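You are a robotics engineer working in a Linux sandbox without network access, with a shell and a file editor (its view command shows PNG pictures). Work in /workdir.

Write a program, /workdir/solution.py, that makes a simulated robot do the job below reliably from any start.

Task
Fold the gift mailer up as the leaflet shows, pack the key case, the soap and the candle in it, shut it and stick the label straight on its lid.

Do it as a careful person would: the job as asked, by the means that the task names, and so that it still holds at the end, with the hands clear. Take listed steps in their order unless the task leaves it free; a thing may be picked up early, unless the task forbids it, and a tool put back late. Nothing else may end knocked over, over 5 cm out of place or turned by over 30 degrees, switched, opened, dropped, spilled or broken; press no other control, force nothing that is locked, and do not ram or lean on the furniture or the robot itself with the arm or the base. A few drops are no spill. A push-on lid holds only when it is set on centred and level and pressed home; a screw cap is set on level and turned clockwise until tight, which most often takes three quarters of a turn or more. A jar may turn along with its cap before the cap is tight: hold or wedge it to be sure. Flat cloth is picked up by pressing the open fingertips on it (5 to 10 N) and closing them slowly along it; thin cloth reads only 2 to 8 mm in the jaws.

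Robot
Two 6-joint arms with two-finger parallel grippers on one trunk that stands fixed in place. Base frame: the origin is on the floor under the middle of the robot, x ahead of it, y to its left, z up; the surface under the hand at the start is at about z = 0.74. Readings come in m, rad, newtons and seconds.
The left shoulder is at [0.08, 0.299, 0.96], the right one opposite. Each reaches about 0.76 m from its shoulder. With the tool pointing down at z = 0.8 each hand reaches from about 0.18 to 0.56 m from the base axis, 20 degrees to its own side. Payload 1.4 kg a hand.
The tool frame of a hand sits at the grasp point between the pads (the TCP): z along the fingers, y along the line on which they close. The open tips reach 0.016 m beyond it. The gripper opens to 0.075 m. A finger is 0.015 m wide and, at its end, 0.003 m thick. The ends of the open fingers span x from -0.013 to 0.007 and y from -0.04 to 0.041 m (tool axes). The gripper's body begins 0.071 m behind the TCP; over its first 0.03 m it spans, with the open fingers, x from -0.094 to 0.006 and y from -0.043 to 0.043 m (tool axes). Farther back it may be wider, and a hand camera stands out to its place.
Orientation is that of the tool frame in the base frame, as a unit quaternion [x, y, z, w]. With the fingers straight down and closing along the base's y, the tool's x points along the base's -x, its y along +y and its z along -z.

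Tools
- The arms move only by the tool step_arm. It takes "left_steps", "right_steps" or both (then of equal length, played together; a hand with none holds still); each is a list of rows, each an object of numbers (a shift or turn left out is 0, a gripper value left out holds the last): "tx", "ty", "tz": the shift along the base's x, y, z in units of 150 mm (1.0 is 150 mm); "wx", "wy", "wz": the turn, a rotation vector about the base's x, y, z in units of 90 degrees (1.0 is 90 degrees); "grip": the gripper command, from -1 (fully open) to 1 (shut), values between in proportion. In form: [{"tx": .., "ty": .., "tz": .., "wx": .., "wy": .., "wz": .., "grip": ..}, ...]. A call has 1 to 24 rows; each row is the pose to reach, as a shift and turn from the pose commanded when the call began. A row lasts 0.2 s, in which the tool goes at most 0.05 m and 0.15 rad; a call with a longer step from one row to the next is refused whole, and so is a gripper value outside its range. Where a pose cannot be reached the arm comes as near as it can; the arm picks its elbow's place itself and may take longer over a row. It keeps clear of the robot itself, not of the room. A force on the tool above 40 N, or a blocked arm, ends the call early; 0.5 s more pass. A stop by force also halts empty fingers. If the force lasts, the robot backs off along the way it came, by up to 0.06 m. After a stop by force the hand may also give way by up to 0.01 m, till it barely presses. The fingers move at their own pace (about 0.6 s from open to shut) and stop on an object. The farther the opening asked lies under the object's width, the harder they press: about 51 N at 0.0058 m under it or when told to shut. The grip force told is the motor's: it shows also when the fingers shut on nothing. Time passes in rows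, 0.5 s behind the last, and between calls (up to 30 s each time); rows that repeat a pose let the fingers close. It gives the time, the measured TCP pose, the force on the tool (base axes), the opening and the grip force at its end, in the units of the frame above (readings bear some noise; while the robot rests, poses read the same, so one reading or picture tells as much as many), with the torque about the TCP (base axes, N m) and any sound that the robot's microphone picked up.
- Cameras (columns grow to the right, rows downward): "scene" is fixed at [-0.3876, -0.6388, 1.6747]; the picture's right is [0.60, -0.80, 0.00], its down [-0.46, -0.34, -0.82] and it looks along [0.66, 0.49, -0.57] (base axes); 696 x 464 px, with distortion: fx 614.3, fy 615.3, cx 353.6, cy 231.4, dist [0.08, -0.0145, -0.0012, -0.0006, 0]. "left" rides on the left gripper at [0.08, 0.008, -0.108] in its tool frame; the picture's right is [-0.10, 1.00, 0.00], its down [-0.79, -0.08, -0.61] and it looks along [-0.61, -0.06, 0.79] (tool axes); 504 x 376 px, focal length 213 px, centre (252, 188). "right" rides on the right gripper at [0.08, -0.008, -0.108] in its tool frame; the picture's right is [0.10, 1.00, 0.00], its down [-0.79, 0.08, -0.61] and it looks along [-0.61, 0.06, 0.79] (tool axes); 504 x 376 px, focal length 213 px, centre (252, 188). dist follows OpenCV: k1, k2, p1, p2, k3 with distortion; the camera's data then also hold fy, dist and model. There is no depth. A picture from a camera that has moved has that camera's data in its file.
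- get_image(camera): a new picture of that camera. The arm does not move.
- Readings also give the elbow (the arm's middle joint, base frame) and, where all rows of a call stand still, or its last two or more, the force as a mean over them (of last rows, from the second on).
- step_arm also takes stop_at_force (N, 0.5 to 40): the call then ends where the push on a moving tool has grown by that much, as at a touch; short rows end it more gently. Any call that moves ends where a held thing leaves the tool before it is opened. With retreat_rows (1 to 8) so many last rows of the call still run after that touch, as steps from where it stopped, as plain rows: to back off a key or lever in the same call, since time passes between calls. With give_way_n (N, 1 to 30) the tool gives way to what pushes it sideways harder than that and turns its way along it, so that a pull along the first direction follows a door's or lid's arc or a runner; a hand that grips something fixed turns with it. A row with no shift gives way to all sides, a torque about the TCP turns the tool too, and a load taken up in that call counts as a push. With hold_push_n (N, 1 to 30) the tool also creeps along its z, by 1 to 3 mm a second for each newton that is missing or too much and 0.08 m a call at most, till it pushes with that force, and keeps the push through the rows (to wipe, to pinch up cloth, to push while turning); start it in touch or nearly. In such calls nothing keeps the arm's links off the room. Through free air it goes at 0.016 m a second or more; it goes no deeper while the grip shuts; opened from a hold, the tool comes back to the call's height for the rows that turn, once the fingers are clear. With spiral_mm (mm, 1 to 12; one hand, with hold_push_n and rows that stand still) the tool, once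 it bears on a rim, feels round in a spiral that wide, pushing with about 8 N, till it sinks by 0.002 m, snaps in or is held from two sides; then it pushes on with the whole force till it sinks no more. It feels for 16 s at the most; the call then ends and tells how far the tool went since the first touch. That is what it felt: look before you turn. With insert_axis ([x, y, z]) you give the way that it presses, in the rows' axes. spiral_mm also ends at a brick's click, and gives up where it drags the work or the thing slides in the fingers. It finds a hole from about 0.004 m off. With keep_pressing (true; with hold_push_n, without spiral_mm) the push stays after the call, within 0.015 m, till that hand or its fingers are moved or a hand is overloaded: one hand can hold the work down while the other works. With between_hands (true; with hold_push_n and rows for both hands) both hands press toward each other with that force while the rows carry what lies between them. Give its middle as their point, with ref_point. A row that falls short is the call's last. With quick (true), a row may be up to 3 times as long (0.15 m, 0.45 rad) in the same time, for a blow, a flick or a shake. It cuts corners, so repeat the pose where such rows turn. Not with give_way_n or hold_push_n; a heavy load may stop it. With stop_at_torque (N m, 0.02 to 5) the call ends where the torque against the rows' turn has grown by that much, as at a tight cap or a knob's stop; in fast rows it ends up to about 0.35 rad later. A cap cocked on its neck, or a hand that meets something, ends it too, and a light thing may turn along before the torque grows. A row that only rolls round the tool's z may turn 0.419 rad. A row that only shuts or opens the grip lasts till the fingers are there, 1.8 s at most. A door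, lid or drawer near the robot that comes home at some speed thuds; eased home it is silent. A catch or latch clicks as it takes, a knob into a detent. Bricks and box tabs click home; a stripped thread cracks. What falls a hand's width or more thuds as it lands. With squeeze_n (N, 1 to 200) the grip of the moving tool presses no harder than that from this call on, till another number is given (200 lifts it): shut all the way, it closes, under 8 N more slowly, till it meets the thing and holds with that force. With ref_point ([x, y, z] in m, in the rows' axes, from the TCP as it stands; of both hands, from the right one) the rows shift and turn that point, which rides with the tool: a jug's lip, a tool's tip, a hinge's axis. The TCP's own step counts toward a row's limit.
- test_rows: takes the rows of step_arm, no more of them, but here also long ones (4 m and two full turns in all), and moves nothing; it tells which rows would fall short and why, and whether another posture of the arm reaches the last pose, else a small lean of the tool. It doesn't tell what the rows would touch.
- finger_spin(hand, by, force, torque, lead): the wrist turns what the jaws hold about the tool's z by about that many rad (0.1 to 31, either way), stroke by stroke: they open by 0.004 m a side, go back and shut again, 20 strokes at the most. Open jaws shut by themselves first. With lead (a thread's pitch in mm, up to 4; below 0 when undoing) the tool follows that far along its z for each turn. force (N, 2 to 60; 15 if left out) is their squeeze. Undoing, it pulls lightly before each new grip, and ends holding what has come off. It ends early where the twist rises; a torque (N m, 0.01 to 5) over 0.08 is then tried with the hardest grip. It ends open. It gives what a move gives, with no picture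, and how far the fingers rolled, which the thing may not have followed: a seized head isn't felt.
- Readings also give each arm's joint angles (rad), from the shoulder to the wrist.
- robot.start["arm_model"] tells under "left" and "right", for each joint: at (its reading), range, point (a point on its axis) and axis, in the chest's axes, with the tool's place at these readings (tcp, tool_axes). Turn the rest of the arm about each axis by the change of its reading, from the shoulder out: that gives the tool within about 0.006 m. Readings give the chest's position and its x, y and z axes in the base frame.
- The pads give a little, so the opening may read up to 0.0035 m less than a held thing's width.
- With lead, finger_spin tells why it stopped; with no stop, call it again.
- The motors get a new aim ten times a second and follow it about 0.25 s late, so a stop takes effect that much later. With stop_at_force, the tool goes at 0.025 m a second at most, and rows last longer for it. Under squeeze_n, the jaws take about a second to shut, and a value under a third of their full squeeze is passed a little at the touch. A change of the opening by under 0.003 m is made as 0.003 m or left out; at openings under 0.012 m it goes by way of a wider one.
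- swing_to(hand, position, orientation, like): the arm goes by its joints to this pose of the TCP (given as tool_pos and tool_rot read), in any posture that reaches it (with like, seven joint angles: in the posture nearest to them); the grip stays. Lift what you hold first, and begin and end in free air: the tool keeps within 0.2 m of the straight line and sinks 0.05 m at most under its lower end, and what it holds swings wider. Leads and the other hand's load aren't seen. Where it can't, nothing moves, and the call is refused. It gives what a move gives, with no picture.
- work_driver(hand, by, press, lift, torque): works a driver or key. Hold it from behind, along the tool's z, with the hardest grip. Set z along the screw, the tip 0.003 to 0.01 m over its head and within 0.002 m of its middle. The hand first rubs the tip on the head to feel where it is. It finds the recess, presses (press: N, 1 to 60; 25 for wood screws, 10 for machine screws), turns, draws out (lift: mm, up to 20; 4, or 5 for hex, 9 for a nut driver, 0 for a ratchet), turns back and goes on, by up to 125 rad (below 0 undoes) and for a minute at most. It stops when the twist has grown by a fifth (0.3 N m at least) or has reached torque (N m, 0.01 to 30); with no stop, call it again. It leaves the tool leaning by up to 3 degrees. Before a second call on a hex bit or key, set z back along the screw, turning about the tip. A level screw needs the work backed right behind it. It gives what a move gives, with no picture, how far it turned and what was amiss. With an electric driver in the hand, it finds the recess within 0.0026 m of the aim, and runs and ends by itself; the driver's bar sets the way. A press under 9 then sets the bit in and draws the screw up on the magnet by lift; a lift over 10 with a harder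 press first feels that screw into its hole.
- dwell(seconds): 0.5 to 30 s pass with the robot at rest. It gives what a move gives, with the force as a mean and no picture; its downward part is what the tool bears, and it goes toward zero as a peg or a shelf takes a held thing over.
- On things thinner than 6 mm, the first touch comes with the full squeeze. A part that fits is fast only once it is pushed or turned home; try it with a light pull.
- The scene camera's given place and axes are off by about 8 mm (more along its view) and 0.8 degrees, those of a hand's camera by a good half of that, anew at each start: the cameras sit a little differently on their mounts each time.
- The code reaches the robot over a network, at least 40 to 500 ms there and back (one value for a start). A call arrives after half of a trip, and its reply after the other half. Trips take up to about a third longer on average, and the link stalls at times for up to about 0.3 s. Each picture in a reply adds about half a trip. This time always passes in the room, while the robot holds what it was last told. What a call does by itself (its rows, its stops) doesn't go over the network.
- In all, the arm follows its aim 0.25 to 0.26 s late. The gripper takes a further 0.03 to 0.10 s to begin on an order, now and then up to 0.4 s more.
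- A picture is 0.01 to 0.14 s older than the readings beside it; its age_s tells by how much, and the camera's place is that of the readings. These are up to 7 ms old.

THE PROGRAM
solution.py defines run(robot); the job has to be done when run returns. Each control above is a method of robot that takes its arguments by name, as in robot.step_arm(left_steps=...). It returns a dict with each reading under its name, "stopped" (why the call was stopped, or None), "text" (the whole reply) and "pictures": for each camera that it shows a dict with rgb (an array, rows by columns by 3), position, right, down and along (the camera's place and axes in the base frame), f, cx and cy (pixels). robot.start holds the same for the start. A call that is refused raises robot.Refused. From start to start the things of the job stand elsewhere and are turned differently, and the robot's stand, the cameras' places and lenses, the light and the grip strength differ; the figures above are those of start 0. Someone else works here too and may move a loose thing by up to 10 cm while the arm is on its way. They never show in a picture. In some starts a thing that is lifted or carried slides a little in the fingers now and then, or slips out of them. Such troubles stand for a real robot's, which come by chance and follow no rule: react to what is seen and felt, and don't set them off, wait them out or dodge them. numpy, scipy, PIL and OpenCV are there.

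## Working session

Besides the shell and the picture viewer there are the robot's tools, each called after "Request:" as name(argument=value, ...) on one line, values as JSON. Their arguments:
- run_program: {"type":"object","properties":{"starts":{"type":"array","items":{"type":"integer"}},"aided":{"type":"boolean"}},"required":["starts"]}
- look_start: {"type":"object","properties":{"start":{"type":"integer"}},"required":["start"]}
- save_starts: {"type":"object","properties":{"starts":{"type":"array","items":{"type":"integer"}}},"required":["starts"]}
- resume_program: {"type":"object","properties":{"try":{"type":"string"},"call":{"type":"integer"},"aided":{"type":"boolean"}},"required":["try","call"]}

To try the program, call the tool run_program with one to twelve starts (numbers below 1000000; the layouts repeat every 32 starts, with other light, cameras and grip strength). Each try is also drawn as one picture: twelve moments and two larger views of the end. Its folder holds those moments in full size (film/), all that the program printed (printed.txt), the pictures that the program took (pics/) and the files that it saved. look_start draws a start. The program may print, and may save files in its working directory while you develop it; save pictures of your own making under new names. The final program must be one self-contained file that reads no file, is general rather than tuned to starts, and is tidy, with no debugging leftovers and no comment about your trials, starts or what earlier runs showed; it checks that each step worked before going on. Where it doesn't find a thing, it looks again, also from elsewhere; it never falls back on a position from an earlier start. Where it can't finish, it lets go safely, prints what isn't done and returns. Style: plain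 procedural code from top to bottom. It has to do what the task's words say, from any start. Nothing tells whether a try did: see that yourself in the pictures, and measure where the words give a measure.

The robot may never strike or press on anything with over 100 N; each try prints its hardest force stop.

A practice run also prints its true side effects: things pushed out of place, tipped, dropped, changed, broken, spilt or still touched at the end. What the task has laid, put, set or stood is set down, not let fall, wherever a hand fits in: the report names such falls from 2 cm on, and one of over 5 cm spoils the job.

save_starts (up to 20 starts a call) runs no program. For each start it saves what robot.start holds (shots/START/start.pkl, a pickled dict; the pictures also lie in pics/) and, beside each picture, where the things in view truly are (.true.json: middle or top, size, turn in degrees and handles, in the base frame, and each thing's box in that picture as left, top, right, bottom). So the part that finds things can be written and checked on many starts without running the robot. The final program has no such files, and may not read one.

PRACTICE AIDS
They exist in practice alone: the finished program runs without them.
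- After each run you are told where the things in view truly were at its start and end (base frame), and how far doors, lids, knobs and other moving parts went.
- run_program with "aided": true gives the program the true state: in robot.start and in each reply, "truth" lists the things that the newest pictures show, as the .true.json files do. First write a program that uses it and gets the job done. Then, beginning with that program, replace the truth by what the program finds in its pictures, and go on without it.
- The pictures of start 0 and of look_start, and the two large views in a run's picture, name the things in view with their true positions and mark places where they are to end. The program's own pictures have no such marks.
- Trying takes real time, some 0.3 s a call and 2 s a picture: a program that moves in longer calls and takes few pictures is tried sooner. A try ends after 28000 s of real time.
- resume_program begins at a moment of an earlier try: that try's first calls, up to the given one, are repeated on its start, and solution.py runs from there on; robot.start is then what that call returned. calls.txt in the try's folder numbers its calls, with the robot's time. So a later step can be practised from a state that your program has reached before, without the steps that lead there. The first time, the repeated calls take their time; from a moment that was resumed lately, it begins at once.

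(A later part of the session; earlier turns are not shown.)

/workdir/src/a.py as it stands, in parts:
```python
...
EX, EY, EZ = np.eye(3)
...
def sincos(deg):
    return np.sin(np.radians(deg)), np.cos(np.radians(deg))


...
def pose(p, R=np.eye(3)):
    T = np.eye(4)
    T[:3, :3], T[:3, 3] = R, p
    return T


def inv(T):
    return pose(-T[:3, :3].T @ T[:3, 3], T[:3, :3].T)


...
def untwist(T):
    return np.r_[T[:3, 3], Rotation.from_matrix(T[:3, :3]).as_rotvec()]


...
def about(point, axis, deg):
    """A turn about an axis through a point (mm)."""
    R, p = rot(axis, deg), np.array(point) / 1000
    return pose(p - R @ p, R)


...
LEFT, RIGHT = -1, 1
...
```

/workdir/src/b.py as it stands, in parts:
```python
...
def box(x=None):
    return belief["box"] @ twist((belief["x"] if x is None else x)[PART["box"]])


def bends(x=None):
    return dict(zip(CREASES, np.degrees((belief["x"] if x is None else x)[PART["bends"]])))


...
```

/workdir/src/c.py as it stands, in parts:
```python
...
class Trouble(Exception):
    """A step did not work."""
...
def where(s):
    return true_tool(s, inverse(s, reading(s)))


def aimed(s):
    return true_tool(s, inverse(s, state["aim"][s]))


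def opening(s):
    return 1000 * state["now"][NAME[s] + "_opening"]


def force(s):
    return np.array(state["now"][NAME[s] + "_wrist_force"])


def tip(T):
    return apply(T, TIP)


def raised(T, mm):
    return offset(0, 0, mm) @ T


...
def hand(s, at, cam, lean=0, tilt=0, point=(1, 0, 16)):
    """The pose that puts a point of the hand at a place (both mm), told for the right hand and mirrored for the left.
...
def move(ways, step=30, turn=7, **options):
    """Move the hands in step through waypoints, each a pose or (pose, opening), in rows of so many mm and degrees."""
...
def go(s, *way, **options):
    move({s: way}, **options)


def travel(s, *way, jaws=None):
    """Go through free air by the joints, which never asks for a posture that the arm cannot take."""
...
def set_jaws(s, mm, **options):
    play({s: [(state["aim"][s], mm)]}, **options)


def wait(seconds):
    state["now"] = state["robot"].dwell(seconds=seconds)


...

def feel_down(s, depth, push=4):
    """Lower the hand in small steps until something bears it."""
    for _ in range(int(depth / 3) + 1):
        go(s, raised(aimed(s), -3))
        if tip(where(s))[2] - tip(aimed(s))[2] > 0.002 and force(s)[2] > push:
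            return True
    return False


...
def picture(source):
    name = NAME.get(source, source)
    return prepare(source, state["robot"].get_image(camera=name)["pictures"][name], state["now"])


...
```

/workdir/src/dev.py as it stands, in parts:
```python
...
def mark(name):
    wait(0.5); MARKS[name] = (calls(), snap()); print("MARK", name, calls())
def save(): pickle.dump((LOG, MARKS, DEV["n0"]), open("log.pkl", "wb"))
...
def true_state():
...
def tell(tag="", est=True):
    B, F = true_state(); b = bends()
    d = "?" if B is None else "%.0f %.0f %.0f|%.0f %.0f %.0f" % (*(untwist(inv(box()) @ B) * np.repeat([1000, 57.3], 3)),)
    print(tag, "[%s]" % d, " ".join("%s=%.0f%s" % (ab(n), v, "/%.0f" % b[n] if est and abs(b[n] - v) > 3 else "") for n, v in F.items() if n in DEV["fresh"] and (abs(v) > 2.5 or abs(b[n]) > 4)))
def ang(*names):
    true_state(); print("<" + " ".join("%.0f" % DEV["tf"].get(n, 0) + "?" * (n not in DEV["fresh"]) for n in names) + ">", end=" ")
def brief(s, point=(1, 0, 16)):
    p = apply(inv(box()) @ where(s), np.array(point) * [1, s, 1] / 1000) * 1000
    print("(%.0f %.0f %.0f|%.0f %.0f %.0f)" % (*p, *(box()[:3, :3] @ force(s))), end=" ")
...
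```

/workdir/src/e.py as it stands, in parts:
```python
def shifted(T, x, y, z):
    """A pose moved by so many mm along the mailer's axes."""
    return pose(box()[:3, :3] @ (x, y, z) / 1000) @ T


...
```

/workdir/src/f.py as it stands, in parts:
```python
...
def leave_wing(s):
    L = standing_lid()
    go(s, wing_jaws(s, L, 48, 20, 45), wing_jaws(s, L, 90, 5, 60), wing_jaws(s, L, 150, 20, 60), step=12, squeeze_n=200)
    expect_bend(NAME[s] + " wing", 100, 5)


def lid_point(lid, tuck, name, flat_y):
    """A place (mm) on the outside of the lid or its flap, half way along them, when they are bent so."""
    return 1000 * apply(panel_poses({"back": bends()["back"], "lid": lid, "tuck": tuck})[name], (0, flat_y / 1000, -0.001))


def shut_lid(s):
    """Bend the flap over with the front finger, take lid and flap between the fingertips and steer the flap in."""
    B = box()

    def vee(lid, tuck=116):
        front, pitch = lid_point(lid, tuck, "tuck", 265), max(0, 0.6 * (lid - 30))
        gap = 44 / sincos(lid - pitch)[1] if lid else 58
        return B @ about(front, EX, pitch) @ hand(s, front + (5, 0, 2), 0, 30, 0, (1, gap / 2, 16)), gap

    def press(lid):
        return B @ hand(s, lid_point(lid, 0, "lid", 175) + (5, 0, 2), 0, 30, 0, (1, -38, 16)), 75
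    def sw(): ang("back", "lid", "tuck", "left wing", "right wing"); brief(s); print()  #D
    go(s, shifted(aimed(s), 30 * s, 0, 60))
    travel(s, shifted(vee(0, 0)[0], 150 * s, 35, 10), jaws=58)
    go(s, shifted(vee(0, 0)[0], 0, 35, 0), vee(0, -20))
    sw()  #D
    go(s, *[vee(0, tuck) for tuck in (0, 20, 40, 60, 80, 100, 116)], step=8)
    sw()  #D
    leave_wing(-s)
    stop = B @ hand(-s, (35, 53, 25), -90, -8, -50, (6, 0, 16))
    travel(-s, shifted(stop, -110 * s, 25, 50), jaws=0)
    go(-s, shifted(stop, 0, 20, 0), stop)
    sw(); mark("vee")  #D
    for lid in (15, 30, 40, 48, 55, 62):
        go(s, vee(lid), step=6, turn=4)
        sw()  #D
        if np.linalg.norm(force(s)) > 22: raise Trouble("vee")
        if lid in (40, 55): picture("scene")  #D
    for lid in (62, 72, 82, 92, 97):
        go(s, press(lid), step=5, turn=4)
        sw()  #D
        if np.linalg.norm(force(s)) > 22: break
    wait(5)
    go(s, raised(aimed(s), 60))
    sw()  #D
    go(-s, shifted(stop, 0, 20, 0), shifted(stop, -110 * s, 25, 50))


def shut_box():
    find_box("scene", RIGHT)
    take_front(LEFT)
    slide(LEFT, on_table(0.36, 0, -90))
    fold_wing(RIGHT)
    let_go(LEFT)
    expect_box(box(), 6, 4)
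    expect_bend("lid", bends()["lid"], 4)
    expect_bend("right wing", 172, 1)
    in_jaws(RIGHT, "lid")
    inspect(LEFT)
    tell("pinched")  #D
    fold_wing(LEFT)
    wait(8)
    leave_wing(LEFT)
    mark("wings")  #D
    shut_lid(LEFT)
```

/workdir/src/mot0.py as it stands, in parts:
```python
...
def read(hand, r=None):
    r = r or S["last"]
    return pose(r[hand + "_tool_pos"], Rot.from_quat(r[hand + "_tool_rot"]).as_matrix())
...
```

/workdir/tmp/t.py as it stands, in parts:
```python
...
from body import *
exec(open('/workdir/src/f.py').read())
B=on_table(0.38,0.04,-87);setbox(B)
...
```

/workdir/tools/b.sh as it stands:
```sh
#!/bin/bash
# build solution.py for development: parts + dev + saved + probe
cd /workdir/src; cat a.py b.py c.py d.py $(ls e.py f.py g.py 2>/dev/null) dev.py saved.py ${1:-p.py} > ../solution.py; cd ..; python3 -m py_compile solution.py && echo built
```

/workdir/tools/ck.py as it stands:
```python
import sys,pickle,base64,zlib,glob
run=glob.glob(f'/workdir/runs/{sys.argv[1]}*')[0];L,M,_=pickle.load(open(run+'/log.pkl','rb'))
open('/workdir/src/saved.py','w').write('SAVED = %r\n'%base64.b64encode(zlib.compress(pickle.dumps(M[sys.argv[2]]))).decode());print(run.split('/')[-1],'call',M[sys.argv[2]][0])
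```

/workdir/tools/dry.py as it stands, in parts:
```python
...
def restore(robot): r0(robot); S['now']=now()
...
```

```bash
cd /workdir && python3 - <<'E'
s=open('/workdir/src/c.py').read()
s=s.replace('''def feel_down(''','''def steer(goals, **options):
    """Take hands that work against a load to their (pose, opening), by keeping the command ahead by the present lag."""
    lags = {s: np.clip(tip(aimed(s)) - tip(where(s)), -0.028, 0.028) for s in goals}
    move({s: [(pose(lags[s]) @ T, gap)] for s, (T, gap) in goals.items()}, step=7, turn=4, **options)


def feel_down(''')
open('/workdir/src/c.py','w').write(s)
s=open('/workdir/src/f.py').read()
a=s.index('def shut_lid');b=s.index('def shut_box')
s=s[:a]+'''def shut_lid(s):
    """Bend the flap over with the front finger, take lid and flap between the fingertips and steer the flap in."""
    B, held, lid0 = box(), where(-s), bends()["lid"]

    def vee(lid, tuck=120, wide=0):
        front, pitch = lid_point(lid, tuck, "tuck", 267), max(0, 0.6 * (lid - 30))
        gap = wide + 44 / sincos(lid - pitch)[1]
        return B @ about(front, EX, pitch) @ hand(s, front + (5, 0, 2), 0, 30, 0, (1, gap / 2, 16)), gap

    def press(lid):
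        return B @ hand(s, lid_point(lid, 0, "lid", 175) + (5, 0, 2), 0, 30, 0, (1, -38, 16)), 75
    def sw(): ang("back", "lid", "tuck"); brief(s); brief(-s); print(np.round(1000 * B[:3, :3].T @ (tip(aimed(s)) - tip(where(s)))), "%.0f" % opening(s), np.round(untwist(inv(B) @ true_state()[0]) * np.repeat([1000, 57.3], 3))[[1, 2, 3, 5]] if true_state()[0] is not None else "")  #D
    set_jaws(-s, 0, squeeze_n=200)
    go(s, shifted(aimed(s), 30 * s, 0, 60))
    travel(s, shifted(vee(lid0, 0, 20)[0], 150 * s, 35, 10), jaws=64)
    go(s, shifted(vee(lid0, 0, 20)[0], 0, 35, 0), vee(lid0, 0, 20))
    sw()  #D
    for tuck, yields in ((15, 3), (30, 5), (45, 6), (60, 6), (75, 5), (90, 4), (105, 2), (120, 0)):
        steer({s: vee(lid0 + yields, tuck, 20), -s: (held, 0)})
        sw()  #D
    steer({s: vee(lid0), -s: (held, 0)})
    sw(); picture("scene")  #D
    if DEV["tf"]["tuck"] < 100: return
    leave_wing(-s)
    stop = B @ hand(-s, (35, 53, 25), -90, -8, -50, (6, 0, 16))
    travel(-s, shifted(stop, -110 * s, 25, 50), jaws=0)
    go(-s, shifted(stop, 0, 20, 0), stop)
    sw(); mark("vee")  #D
    for lid in (10, 20, 30, 40, 48, 55, 60):
        steer({s: vee(lid, min(120, 174 - lid))})
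        sw()  #D
        if lid in (40, 55): picture("scene")  #D
        if np.linalg.norm(force(s)) > 25: raise Trouble("vee")
    for lid in (62, 72, 82, 92, 97):
        go(s, press(lid), step=5, turn=4)
        sw()  #D
        if np.linalg.norm(force(s)) > 22: break
    wait(5)
    go(s, raised(aimed(s), 60))
    sw()  #D
    go(-s, shifted(stop, 0, 20, 0), shifted(stop, -110 * s, 25, 50))


'''+s[b:]
open('/workdir/src/f.py','w').write(s)
E
python3 tools/ck.py 053 wings
cat > src/p.py <<'E'
def run(robot):
  try:
    restore(robot)
    shut_lid(LEFT); wait(2); tell("shut"); picture("scene"); mark("shut")
  finally: save()
E
tools/b.sh; sed -i 's/^try:$/g["true_state"]=lambda:(None,{});g["DEV"]["tf"]["tuck"]=120;g["ang"]=lambda *a:g["DEV"]["tf"].update(tuck=120)\ntry:/' tools/dry.py; python3 tools/dry.py | cut -c1-170
```

```text
053_start9 call 308
built
line 1094 1 slack 0.07 row 1/1 J6:0.07     | set_jaws(-s, 0, squeeze_n=200)
line 1096 -1 slack 0.07 row 24/24 J4:0.07     | travel(s, shifted(vee(lid0, 0, 20)[0], 150 * s, 35, 10), jaws=64)
line 1097 -1 slack 0.00 row 6/8 J4:0.00 straight0.35     | go(s, shifted(vee(lid0, 0, 20)[0], 0, 35, 0), vee(lid0, 0, 20))
line 679 1 slack 0.07 row 1/3 J6:0.07     | move({s: [(pose(lags[s]) @ T, gap)] for s, (T, gap) in goals.items()}, step=7, turn=4, **o
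line 679 1 slack 0.07 row 3/3 J6:0.07     | move({s: [(pose(lags[s]) @ T, gap)] for s, (T, gap) in goals.items()}, step=7, turn=4, **o
line 679 1 slack 0.07 row 3/3 J6:0.07     | move({s: [(pose(lags[s]) @ T, gap)] for s, (T, gap) in goals.items()}, step=7, turn=4, **o
line 679 1 slack 0.07 row 2/2 J6:0.07     | move({s: [(pose(lags[s]) @ T, gap)] for s, (T, gap) in goals.items()}, step=7, turn=4, **o
line 679 1 slack 0.07 row 2/2 J6:0.07     | move({s: [(pose(lags[s]) @ T, gap)] for s, (T, gap) in goals.items()}, step=7, turn=4, **o
line 679 1 slack 0.07 row 2/2 J6:0.07     | move({s: [(pose(lags[s]) @ T, gap)] for s, (T, gap) in goals.items()}, step=7, turn=4, **o
line 679 1 slack 0.07 row 2/2 J6:0.07     | move({s: [(pose(lags[s]) @ T, gap)] for s, (T, gap) in goals.items()}, step=7, turn=4, **o
line 679 1 slack 0.07 row 2/2 J6:0.07     | move({s: [(pose(lags[s]) @ T, gap)] for s, (T, gap) in goals.items()}, step=7, turn=4, **o
line 679 1 slack 0.07 row 2/2 J6:0.07     | move({s: [(pose(lags[s]) @ T, gap)] for s, (T, gap) in goals.items()}, step=7, turn=4, **o
line 1073 1 slack 0.00 row 1/11 J6:0.00     | go(s, wing_jaws(s, L, 48, 20, 45), wing_jaws(s, L, 90, 5, 60), wing_jaws(s, L, 150, 20, 60
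dry done
```

Request:
resume_program(try="053_start9", call=308, aided=true)

```text
start 9: the program ran to its end; ended at 594 s after 38 calls; force stops 0; side effects: none; picture: runs/054_start9/film.png
truly, at the start (base frame, m): gift mailer middle [0.353, 0.012, 0.741], turned -91.0 degrees; key case middle [0.653, 0.314, 0.748], turned 112.0 degrees; gift mailer inside top [0.357, 0.012, 0.743], turned -91.0 degrees; soap middle [0.425, 0.365, 0.748], turned 13.0 degrees; candle middle [0.485, 0.252, 0.749], turned -59.0 degrees; label middle [0.29, -0.354, 0.815], turned -105.0 degrees; label feeder middle [0.327, -0.364, 0.777], turned -105.0 degrees; gift mailer left inner wall middle [0.359, 0.21, 0.741], turned to -0.0 degrees (shut 90.0, open 0.0); gift mailer left wall top middle [0.358, 0.173, 0.741], turned to -0.0 degrees (shut 90.0, open 0.0); gift mailer left outer wall middle [0.357, 0.135, 0.741], turned to -0.0 degrees (shut 90.0, open 0.0); gift mailer left front ear middle [0.272, 0.122, 0.741], turned to -0.0 degrees (shut 90.0, open 0.0); gift mailer left back ear middle [0.441, 0.118, 0.741], turned to 0.0 degrees (shut 90.0, open 0.0); gift mailer front wall middle [0.268, 0.014, 0.741], turned to 0.0 degrees (shut 90.0, open 0.0); gift mailer left lid wing middle [0.526, 0.11, 0.741], turned to 0.0 degrees (shut 90.0, open 0.0); gift mailer back wall middle [0.44, 0.01, 0.741], turned to -0.0 degrees (shut 90.0, open 0.0); gift mailer right inner wall middle [0.348, -0.186, 0.741], turned to -0.0 degrees (shut 90.0, open 0.0)
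truly, at the end (base frame, m): gift mailer middle [0.353, 0.011, 0.741], turned -92.0 degrees; label middle [0.29, -0.354, 0.815], turned -105.0 degrees; gift mailer lid middle [0.353, 0.011, 0.81], turned to 89.0 degrees (shut 90.0, open 0.0); gift mailer tuck flap middle [0.304, 0.013, 0.779], turned to 90.7 degrees (shut 90.0, open 0.0); gift mailer front wall middle [0.301, 0.013, 0.776], turned to 89.2 degrees (shut 90.0, open 0.0); gift mailer left wall top middle [0.355, 0.096, 0.811], turned to 81.9 degrees (shut 90.0, open 0.0); gift mailer right wall top middle [0.351, -0.074, 0.81], turned to 91.1 degrees (shut 90.0, open 0.0); gift mailer left lid wing middle [0.356, 0.083, 0.786], turned to 102.6 degrees (shut 90.0, open 0.0); gift mailer right outer wall middle [0.35, -0.077, 0.776], turned to 89.6 degrees (shut 90.0, open 0.0); gift mailer right inner wall middle [0.351, -0.07, 0.777], turned to 88.3 degrees (shut 90.0, open 0.0); gift mailer right lid wing middle [0.352, -0.06, 0.786], turned to 103.1 degrees (shut 90.0, open 0.0); gift mailer left inner wall middle [0.355, 0.093, 0.778], turned to 97.4 degrees (shut 90.0, open 0.0); gift mailer left outer wall middle [0.356, 0.1, 0.776], turned to 89.7 degrees (shut 90.0, open 0.0); gift mailer back wall middle [0.404, 0.01, 0.776], turned to 91.1 degrees (shut 90.0, open 0.0); label feeder middle [0.327, -0.364, 0.777], turned -105.0 degrees; leaflet middle [0.814, -0.09, 0.873], turned -90.0 degrees
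truly, parts that move: gift mailer left inner wall turns from 90 (shut) to 0 (open) degrees: -0 at the start, -0 to 97.4 on the way, 97.4 at the end; gift mailer left wall top turns from 90 (shut) to 0 (open) degrees: -0 at the start, -0 to 84.4 on the way, 81.9 at the end; gift mailer left outer wall turns from 90 (shut) to 0 (open) degrees: -0 at the start, -0 to 89.7 on the way, 89.7 at the end; gift mailer left front ear turns from 90 (shut) to 0 (open) degrees: -0 at the start, -0 to -0 on the way, -0 at the end; gift mailer left back ear turns from 90 (shut) to 0 (open) degrees: 0 at the start, 0 to 89.5 on the way, 89.5 at the end; gift mailer front wall turns from 90 (shut) to 0 (open) degrees: 0 at the start, 0 to 91.1 on the way, 89.2 at the end; gift mailer left lid wing turns from 90 (shut) to 0 (open) degrees: 0 at the start, 0 to 172 on the way, 102.6 at the end; gift mailer back wall turns from 90 (shut) to 0 (open) degrees: -0 at the start, -0 to 91.1 on the way, 91.1 at the end
<90 -2 4> (-6 90 214|-0 -2 -1) (50 50 119|-0 -0 1) [ 1. -1.  5.] 64 [-5. -0.  0. -1.]
<90 -0 8> (-5 76 221|-1 -6 0) (50 48 119|-2 0 0) [ 1. -9.  1.] 64 [-7.  0.  1.  0.]
<90 1 19> (-4 61 217|-0 -5 3) (50 47 118|-3 5 2) [  0. -18.  -3.] 64 [-9. -0.  0.  1.]
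<90 1 49> (-4 42 205|0 -6 2) (50 48 119|-0 6 1) [ -1. -19.  -4.] 64 [-9. -0.  0.  2.]
<90 2 69> (-3 30 195|-2 -6 3) (50 49 118|1 8 2) [ -3. -17.  -4.] 64 [-9.  0. -0.  2.]
<90 1 80> (-4 25 184|-0 -3 3) (50 51 119|1 5 -1) [ -4. -12.  -5.] 64 [-8.  0.  0.  1.]
<90 1 91> (-5 25 173|-0 -2 3) (50 51 119|1 3 -0) [-4. -7. -6.] 64 [-7.  0.  0.  2.]
<90 1 107> (-6 31 158|1 1 3) (50 52 119|-1 1 1) [-2. -3. -3.] 64 [-5.  0.  0.  1.]
<89 0 114> (-7 35 151|2 4 2) (50 52 119|0 -2 2) [-1.  4. -2.] 64 [-4. -0.  0. -0.]
<90 2 115> (-5 29 151|-2 -4 3) (50 52 119|0 -3 0) [-1.  7. -2.] 46 [-2. -0.  0. -0.]
<90 4 115> (-5 29 151|0 -0 4) (32 61 22|1 -6 -2) [-0.  7. -1.] 45 [-1. -0.  0. -1.]
MARK vee 326
<90 14 115> (-5 17 142|0 1 6) (33 61 22|0 -4 -1) [-1.  6. -2.] 45 [-1. -0.  0. -1.]
<91 24 115> (-4 5 129|1 1 8) (33 61 22|0 -2 -1) [-1.  7. -2.] 46 [-1. -0.  1. -2.]
<91 31 115> (-4 -1 119|1 1 8) (33 61 22|-0 -3 -1) [-2.  6. -4.] 50 [-1. -0.  1. -2.]
<90 47 113> (-5 -7 104|0 1 5) (33 61 22|0 -3 -2) [-2.  6. -2.] 54 [-1. -0.  0. -1.]
<91 53 115> (-4 -8 94|0 1 5) (33 61 22|-0 -3 -0) [-3.  3.  0.] 56 [-1. -0.  0. -1.]
<91 56 115> (-4 -10 90|-1 0 2) (33 61 22|1 -3 -0) [-3.  1. -2.] 57 [-1. -0.  0. -1.]
<91 61 115> (-4 -12 84|-1 -2 3) (33 61 22|0 -2 -1) [-5. -3. -3.] 58 [-1. -0.  0. -2.]
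<91 53 108> (-3 -29 101|0 -0 -0) (34 58 22|1 -1 -1) [-2. -7. -2.] 75 [-6. -0.  0. -1.]
<91 53 108> (0 -26 97|-0 -2 5) (34 57 22|-1 -3 -1) [ -5. -14.  -7.] 75 [-6. -0.  0. -1.]
<91 67 106> (0 -30 87|1 0 6) (34 57 22|-0 -2 -1) [ -5. -12.  -6.] 75 [-6. -0.  0. -1.]
<91 83 96> (0 -33 76|1 -1 4) (34 57 22|-1 -2 -0) [ -5. -10.  -4.] 75 [-6. -0.  0. -1.]
<91 89 91> (0 -34 72|-0 -0 5) (34 57 22|0 -3 -1) [-5. -9. -5.] 75 [-6. -0.  0. -1.]
<91 89 91> (-8 -43 125|1 0 -3) (34 56 22|-0 -1 -1) [3. 0. 2.] 75 [-6. -0.  0. -1.]
shut [-3 -6 -0|0 -0 -1] li=97/91 lo=90 lt=82/62 ri=88 ro=90 rt=91 fr=89 lw=103 li=89/-3 tu=91/1 rw=103/100
MARK shut 346
```

```bash
cd /workdir; ls; wc -l src/*.py; cat tools/b.sh
```

```text
__pycache__
pics
runs
shots
solution.py
src
start0
tmp
tools
   221 src/a.py
   301 src/b.py
    27 src/box.py
   196 src/c.py
   172 src/calib.py
   170 src/d.py
    65 src/dev.py
   150 src/e.py
   103 src/f.py
   163 src/g.py
    68 src/kin.py
   122 src/mot.py
   102 src/mot0.py
     5 src/p.py
    32 src/p1.py
    20 src/p2.py
    15 src/p3.py
     1 src/saved.py
    86 src/vis0.py
  2019 total
#!/bin/bash
# build solution.py for development: parts + dev + saved + probe
cd /workdir/src; cat a.py b.py c.py d.py $(ls e.py f.py g.py 2>/dev/null) dev.py saved.py ${1:-p.py} > ../solution.py; cd ..; python3 -m py_compile solution.py && echo built
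```

```bash
cd /workdir; cat src/a.py
```

```text
"""Folds a gift mailer, packs three gifts in it, shuts it and labels it, with two arms.

Poses are 4x4 matrices in metres.  Places on the mailer are told in millimetres in its own frame:
x to its right, y toward the lid, z up.  The side s is +1 for the right and -1 for the left.
"""
import re

import cv2
import numpy as np
from scipy import ndimage
from scipy.spatial.transform import Rotation

# ---------------------------------------------------------------- geometry

EX, EY, EZ = np.eye(3)
TABLE = 0.74


def unit(v):
    v = np.asarray(v, float)
    return v / np.linalg.norm(v)


def sincos(deg):
    return np.sin(np.radians(deg)), np.cos(np.radians(deg))


def rot(axis, deg):
    return cv2.Rodrigues(unit(axis) * np.radians(deg))[0]


def pose(p, R=np.eye(3)):
    T = np.eye(4)
    T[:3, :3], T[:3, 3] = R, p
    return T


def inv(T):
    return pose(-T[:3, :3].T @ T[:3, 3], T[:3, :3].T)


def apply(T, points):
    return np.asarray(points, float) @ T[:3, :3].T + T[:3, 3]


def frame(z, x):
    z = unit(z)
    x = unit(x - z * (x @ z))
    return np.column_stack([x, np.cross(z, x), z])


def twist(v):
    return pose(v[:3], cv2.Rodrigues(np.asarray(v[3:], float))[0])


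def untwist(T):
    return np.r_[T[:3, 3], Rotation.from_matrix(T[:3, :3]).as_rotvec()]


def offset(x, y, z):
    return pose(np.array([x, y, z]) / 1000)


def about(point, axis, deg):
    """A turn about an axis through a point (mm)."""
    R, p = rot(axis, deg), np.array(point) / 1000
    return pose(p - R @ p, R)


def on_table(x, y, yaw):
    return pose([x, y, TABLE], rot(EZ, yaw))


def yaw_of(T):
    return np.degrees(np.arctan2(T[1, 0], T[0, 0]))


def wrap(deg, period=360):
    return (deg + period / 2) % period - period / 2


def between(A, B, t):
    turn = Rotation.from_matrix(B[:3, :3] @ A[:3, :3].T).as_rotvec()
    return pose(A[:3, 3] + t * (B[:3, 3] - A[:3, 3]), cv2.Rodrigues(turn * t)[0] @ A[:3, :3])


def distance(A, B):
    d = untwist(inv(A) @ B)
    return np.linalg.norm(d[:3]), np.linalg.norm(d[3:])


# ---------------------------------------------------------------- the arms

LEFT, RIGHT = -1, 1
NAME = {LEFT: "left", RIGHT: "right"}
Q_LOW = np.array([-2.583, -1.536, 0.035, -1.536, 0.035, -2.059])
Q_HIGH = np.array([3.019, 2.059, 3.054, 1.536, 3.107, 2.059])
Q_REF = np.array([0, 0, np.pi / 2, 0, np.pi / 2, 0])
TIP = np.array([0.001, 0, 0.016])
WRIST = np.array([-0.044, 0, -0.1663])


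def foot(s):
    return np.array([0.06, -0.3 * s, 0.96])


def forward(s, q):
    """The tool's pose at these joint angles, and a point on each joint's axis with its direction."""
    points = foot(s) + [(0, 0, 0), (0.02, 0, 0), (0.02, 0, 0.264), (0.265, 0, 0.324), (0.339, 0, 0.324), (0.339, 0, 0.324)]
    axes = np.array([s * EZ, EY, EY, EY, -s * EZ, s * EX])
    T = np.eye(4)
    for i in range(6):
        points[i], axes[i] = apply(T, points[i]), T[:3, :3] @ axes[i]
        R = cv2.Rodrigues(axes[i] * (q[i] - Q_REF[i]))[0]
        T = pose(points[i] - R @ points[i], R) @ T
    return T @ pose(foot(s) + [0.5053, 0, 0.28], frame(EX, -EZ)), points, axes


def inverse(s, T):
    """The joint angles for a tool pose, or None if it is too far."""
    x, z, w = T[:3, 0], T[:3, 2], apply(T, WRIST) - foot(s)
    yaw = np.arctan2(w[1], w[0])
    out = np.array([np.cos(yaw), np.sin(yaw), 0])
    bend = np.arcsin(np.clip(z @ np.cross(EZ, out), -1, 1))
    pitch = np.pi / 2 - np.arctan2(z @ out, -z[2])
    r, h = np.hypot(w[0], w[1]) - 0.02 - 0.074 * np.cos(pitch), w[2] + 0.074 * np.sin(pitch)
    upper, fore, d = 0.264, np.hypot(0.245, 0.06), np.hypot(r, h)
    c = (upper ** 2 + d ** 2 - fore ** 2) / (2 * upper * d)
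    if abs(c) > 1:
        return None
    shoulder = np.arctan2(r, h) - np.arccos(c)
    slope = np.arctan2(upper * np.cos(shoulder) - h, r - upper * np.sin(shoulder)) + np.arctan2(0.06, 0.245)
    x0 = -np.sin(pitch) * out - np.cos(pitch) * EZ
    roll = np.arctan2(np.cross(x0, x) @ z, x0 @ x)
    return np.array([s * yaw, shoulder, slope - shoulder + np.pi / 2, pitch - slope, np.pi / 2 - s * bend, s * roll])


def slack(s, T):
    """About how far (rad) the arm is from its limits and from the robot's platform in this pose."""
    q = inverse(s, T)
    if q is None:
        return -1.0
    return min((q - Q_LOW).min(), (Q_HIGH - q).min(), q[2] - 0.35, 8 * (apply(T, WRIST)[0] - 0.205))


def weight_torques(s, q):
    T, P, A = forward(s, q)
    at = np.array([(P[1] + P[2]) / 2, (P[2] + P[3]) / 2, 0.3 * P[3] + 0.7 * P[4], *apply(T, [(-0.044, 0, -0.15), (-0.04, 0, -0.085)])])
    weights = 9.81 * np.array([1.47, 0.98, 0.47, 0.4, 0.7])
    levers = np.array([0 * EZ] + [weights[i - 1:] @ (at[i - 1:] - P[i]) for i in range(1, 6)])
    return levers[:, 0] * A[:, 1] - levers[:, 1] * A[:, 0]


# ---------------------------------------------------------------- the mailer's shape

CARD = 0.0026
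# Each panel of the flat blank: its parent, the crease's distance from the middle, its outline.
PANELS = {
    "base": (None, None, [(88.2, -51.5), (88.2, 51.5), (-88.2, 51.5), (-88.2, -51.5)]),
    "front": ("base", (0, -51.5), [(85, -120.4), (85, -51.5), (-85, -51.5), (-85, -120.4)]),
    "back": ("base", (0, 51.5), [(85, 51.5), (85, 120.4), (-85, 120.4), (-85, 51.5)]),
    "lid": ("back", (0, 120.4), [(77.5, 120.4), (77.5, 220), (-77.5, 220), (-77.5, 120.4)]),
    "tuck": ("lid", (0, 220), [(72.2, 220), (72.2, 263.4), (67.6, 275.7), (55.3, 283.2),
                               (-55.3, 283.2), (-67.6, 275.7), (-72.2, 263.4), (-72.2, 220)]),
}
for side, word in NAME.items():
    for part, parent, crease, outline in (
            (" front ear", "front", 85, [(85, -118.6), (107.6, -116.9), (132.2, -102.5), (132.2, -58), (130, -53), (85, -53)]),
            (" back ear", "back", 85, [(85, 53), (130, 53), (132.2, 58), (132.2, 102.5), (107.6, 116.9), (85, 118.6)]),
            (" outer", "base", 88.2, [(88.2, -52.3), (157.3, -52.3), (157.3, 52.3), (88.2, 52.3)]),
            (" top", word + " outer", 157.3, [(157.3, -48.8), (164.1, -48.8), (164.1, 48.8), (157.3, 48.8)]),
            (" inner", word + " top", 164.1, [(164.1, -48.6), (231.5, -45.7), (231.5, 45.7), (164.1, 48.6)]),
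            (" wing", "lid", 77.5, [(77.5, 123.2), (91.6, 126.6), (106.2, 133.8), (122.3, 147.7), (136.8, 166.5),
                                    (136.8, 192.7), (77.5, 213.8)])):
        PANELS[word + part] = (parent, (crease * side, 0), [(x * side, y) for x, y in outline[::side]])
CREASES = list(PANELS)[1:]
OUTLINES = [np.array(outline) / 1000 for _, _, outline in PANELS.values()]


def bend(name, deg):
    """The turn of a panel about its own crease."""
    x, y = PANELS[name][1]
    return about((x, y, 1.4), (y, -x, 0), deg)


def panel_poses(bends):
    """Where the flat coordinates of each panel lie in the mailer's frame when the creases have these angles."""
    out = {"base": np.eye(4)}
    for name in CREASES:
        out[name] = out[PANELS[name][0]] @ bend(name, bends.get(name, 0))
    return out


def hangs_from(name, crease):
    return name == crease or (name != "base" and hangs_from(PANELS[name][0], crease))


def inside(outline, xy):
    edge, to = np.roll(outline, -1, 0) - outline, xy[:, None] - outline
    return (edge[:, 0] * to[..., 1] - edge[:, 1] * to[..., 0] > -2e-5).all(1)


def rim_samples():
    """Rows of x, y, tangent, panel number and whether the edge is a cut one, every 4 mm round each panel."""
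    rows = []
    for k, (name, outline) in enumerate(zip(PANELS, OUTLINES)):
        kin = [o for other, o in zip(PANELS, OUTLINES) if name == PANELS[other][0] or other == PANELS[name][0]]
        for a, b in zip(outline, np.roll(outline, -1, 0)):
            n, t = int(np.linalg.norm(b - a) / 0.004) - 1, unit(b - a)
            for p in a + np.outer((np.arange(n) + 1) / (n + 1), b - a):
                notch = (name == "front" and np.hypot(p[0], p[1] + 0.12) < 0.014) or (abs(p[0]) > 0.231 and abs(p[1]) < 0.011)
                if not notch:
                    beyond = p + 0.002 * np.array([[t[1], -t[0]]])
                    rows.append([*p, *t, k, not any(inside(o, beyond)[0] for o in kin)])
    return np.array(rows)


RIM = rim_samples()
RIM_PANEL = RIM[:, 4].astype(int)
RIM_MOVES = np.array([[hangs_from(name, crease) for crease in CREASES] for name in PANELS])[RIM_PANEL]
```

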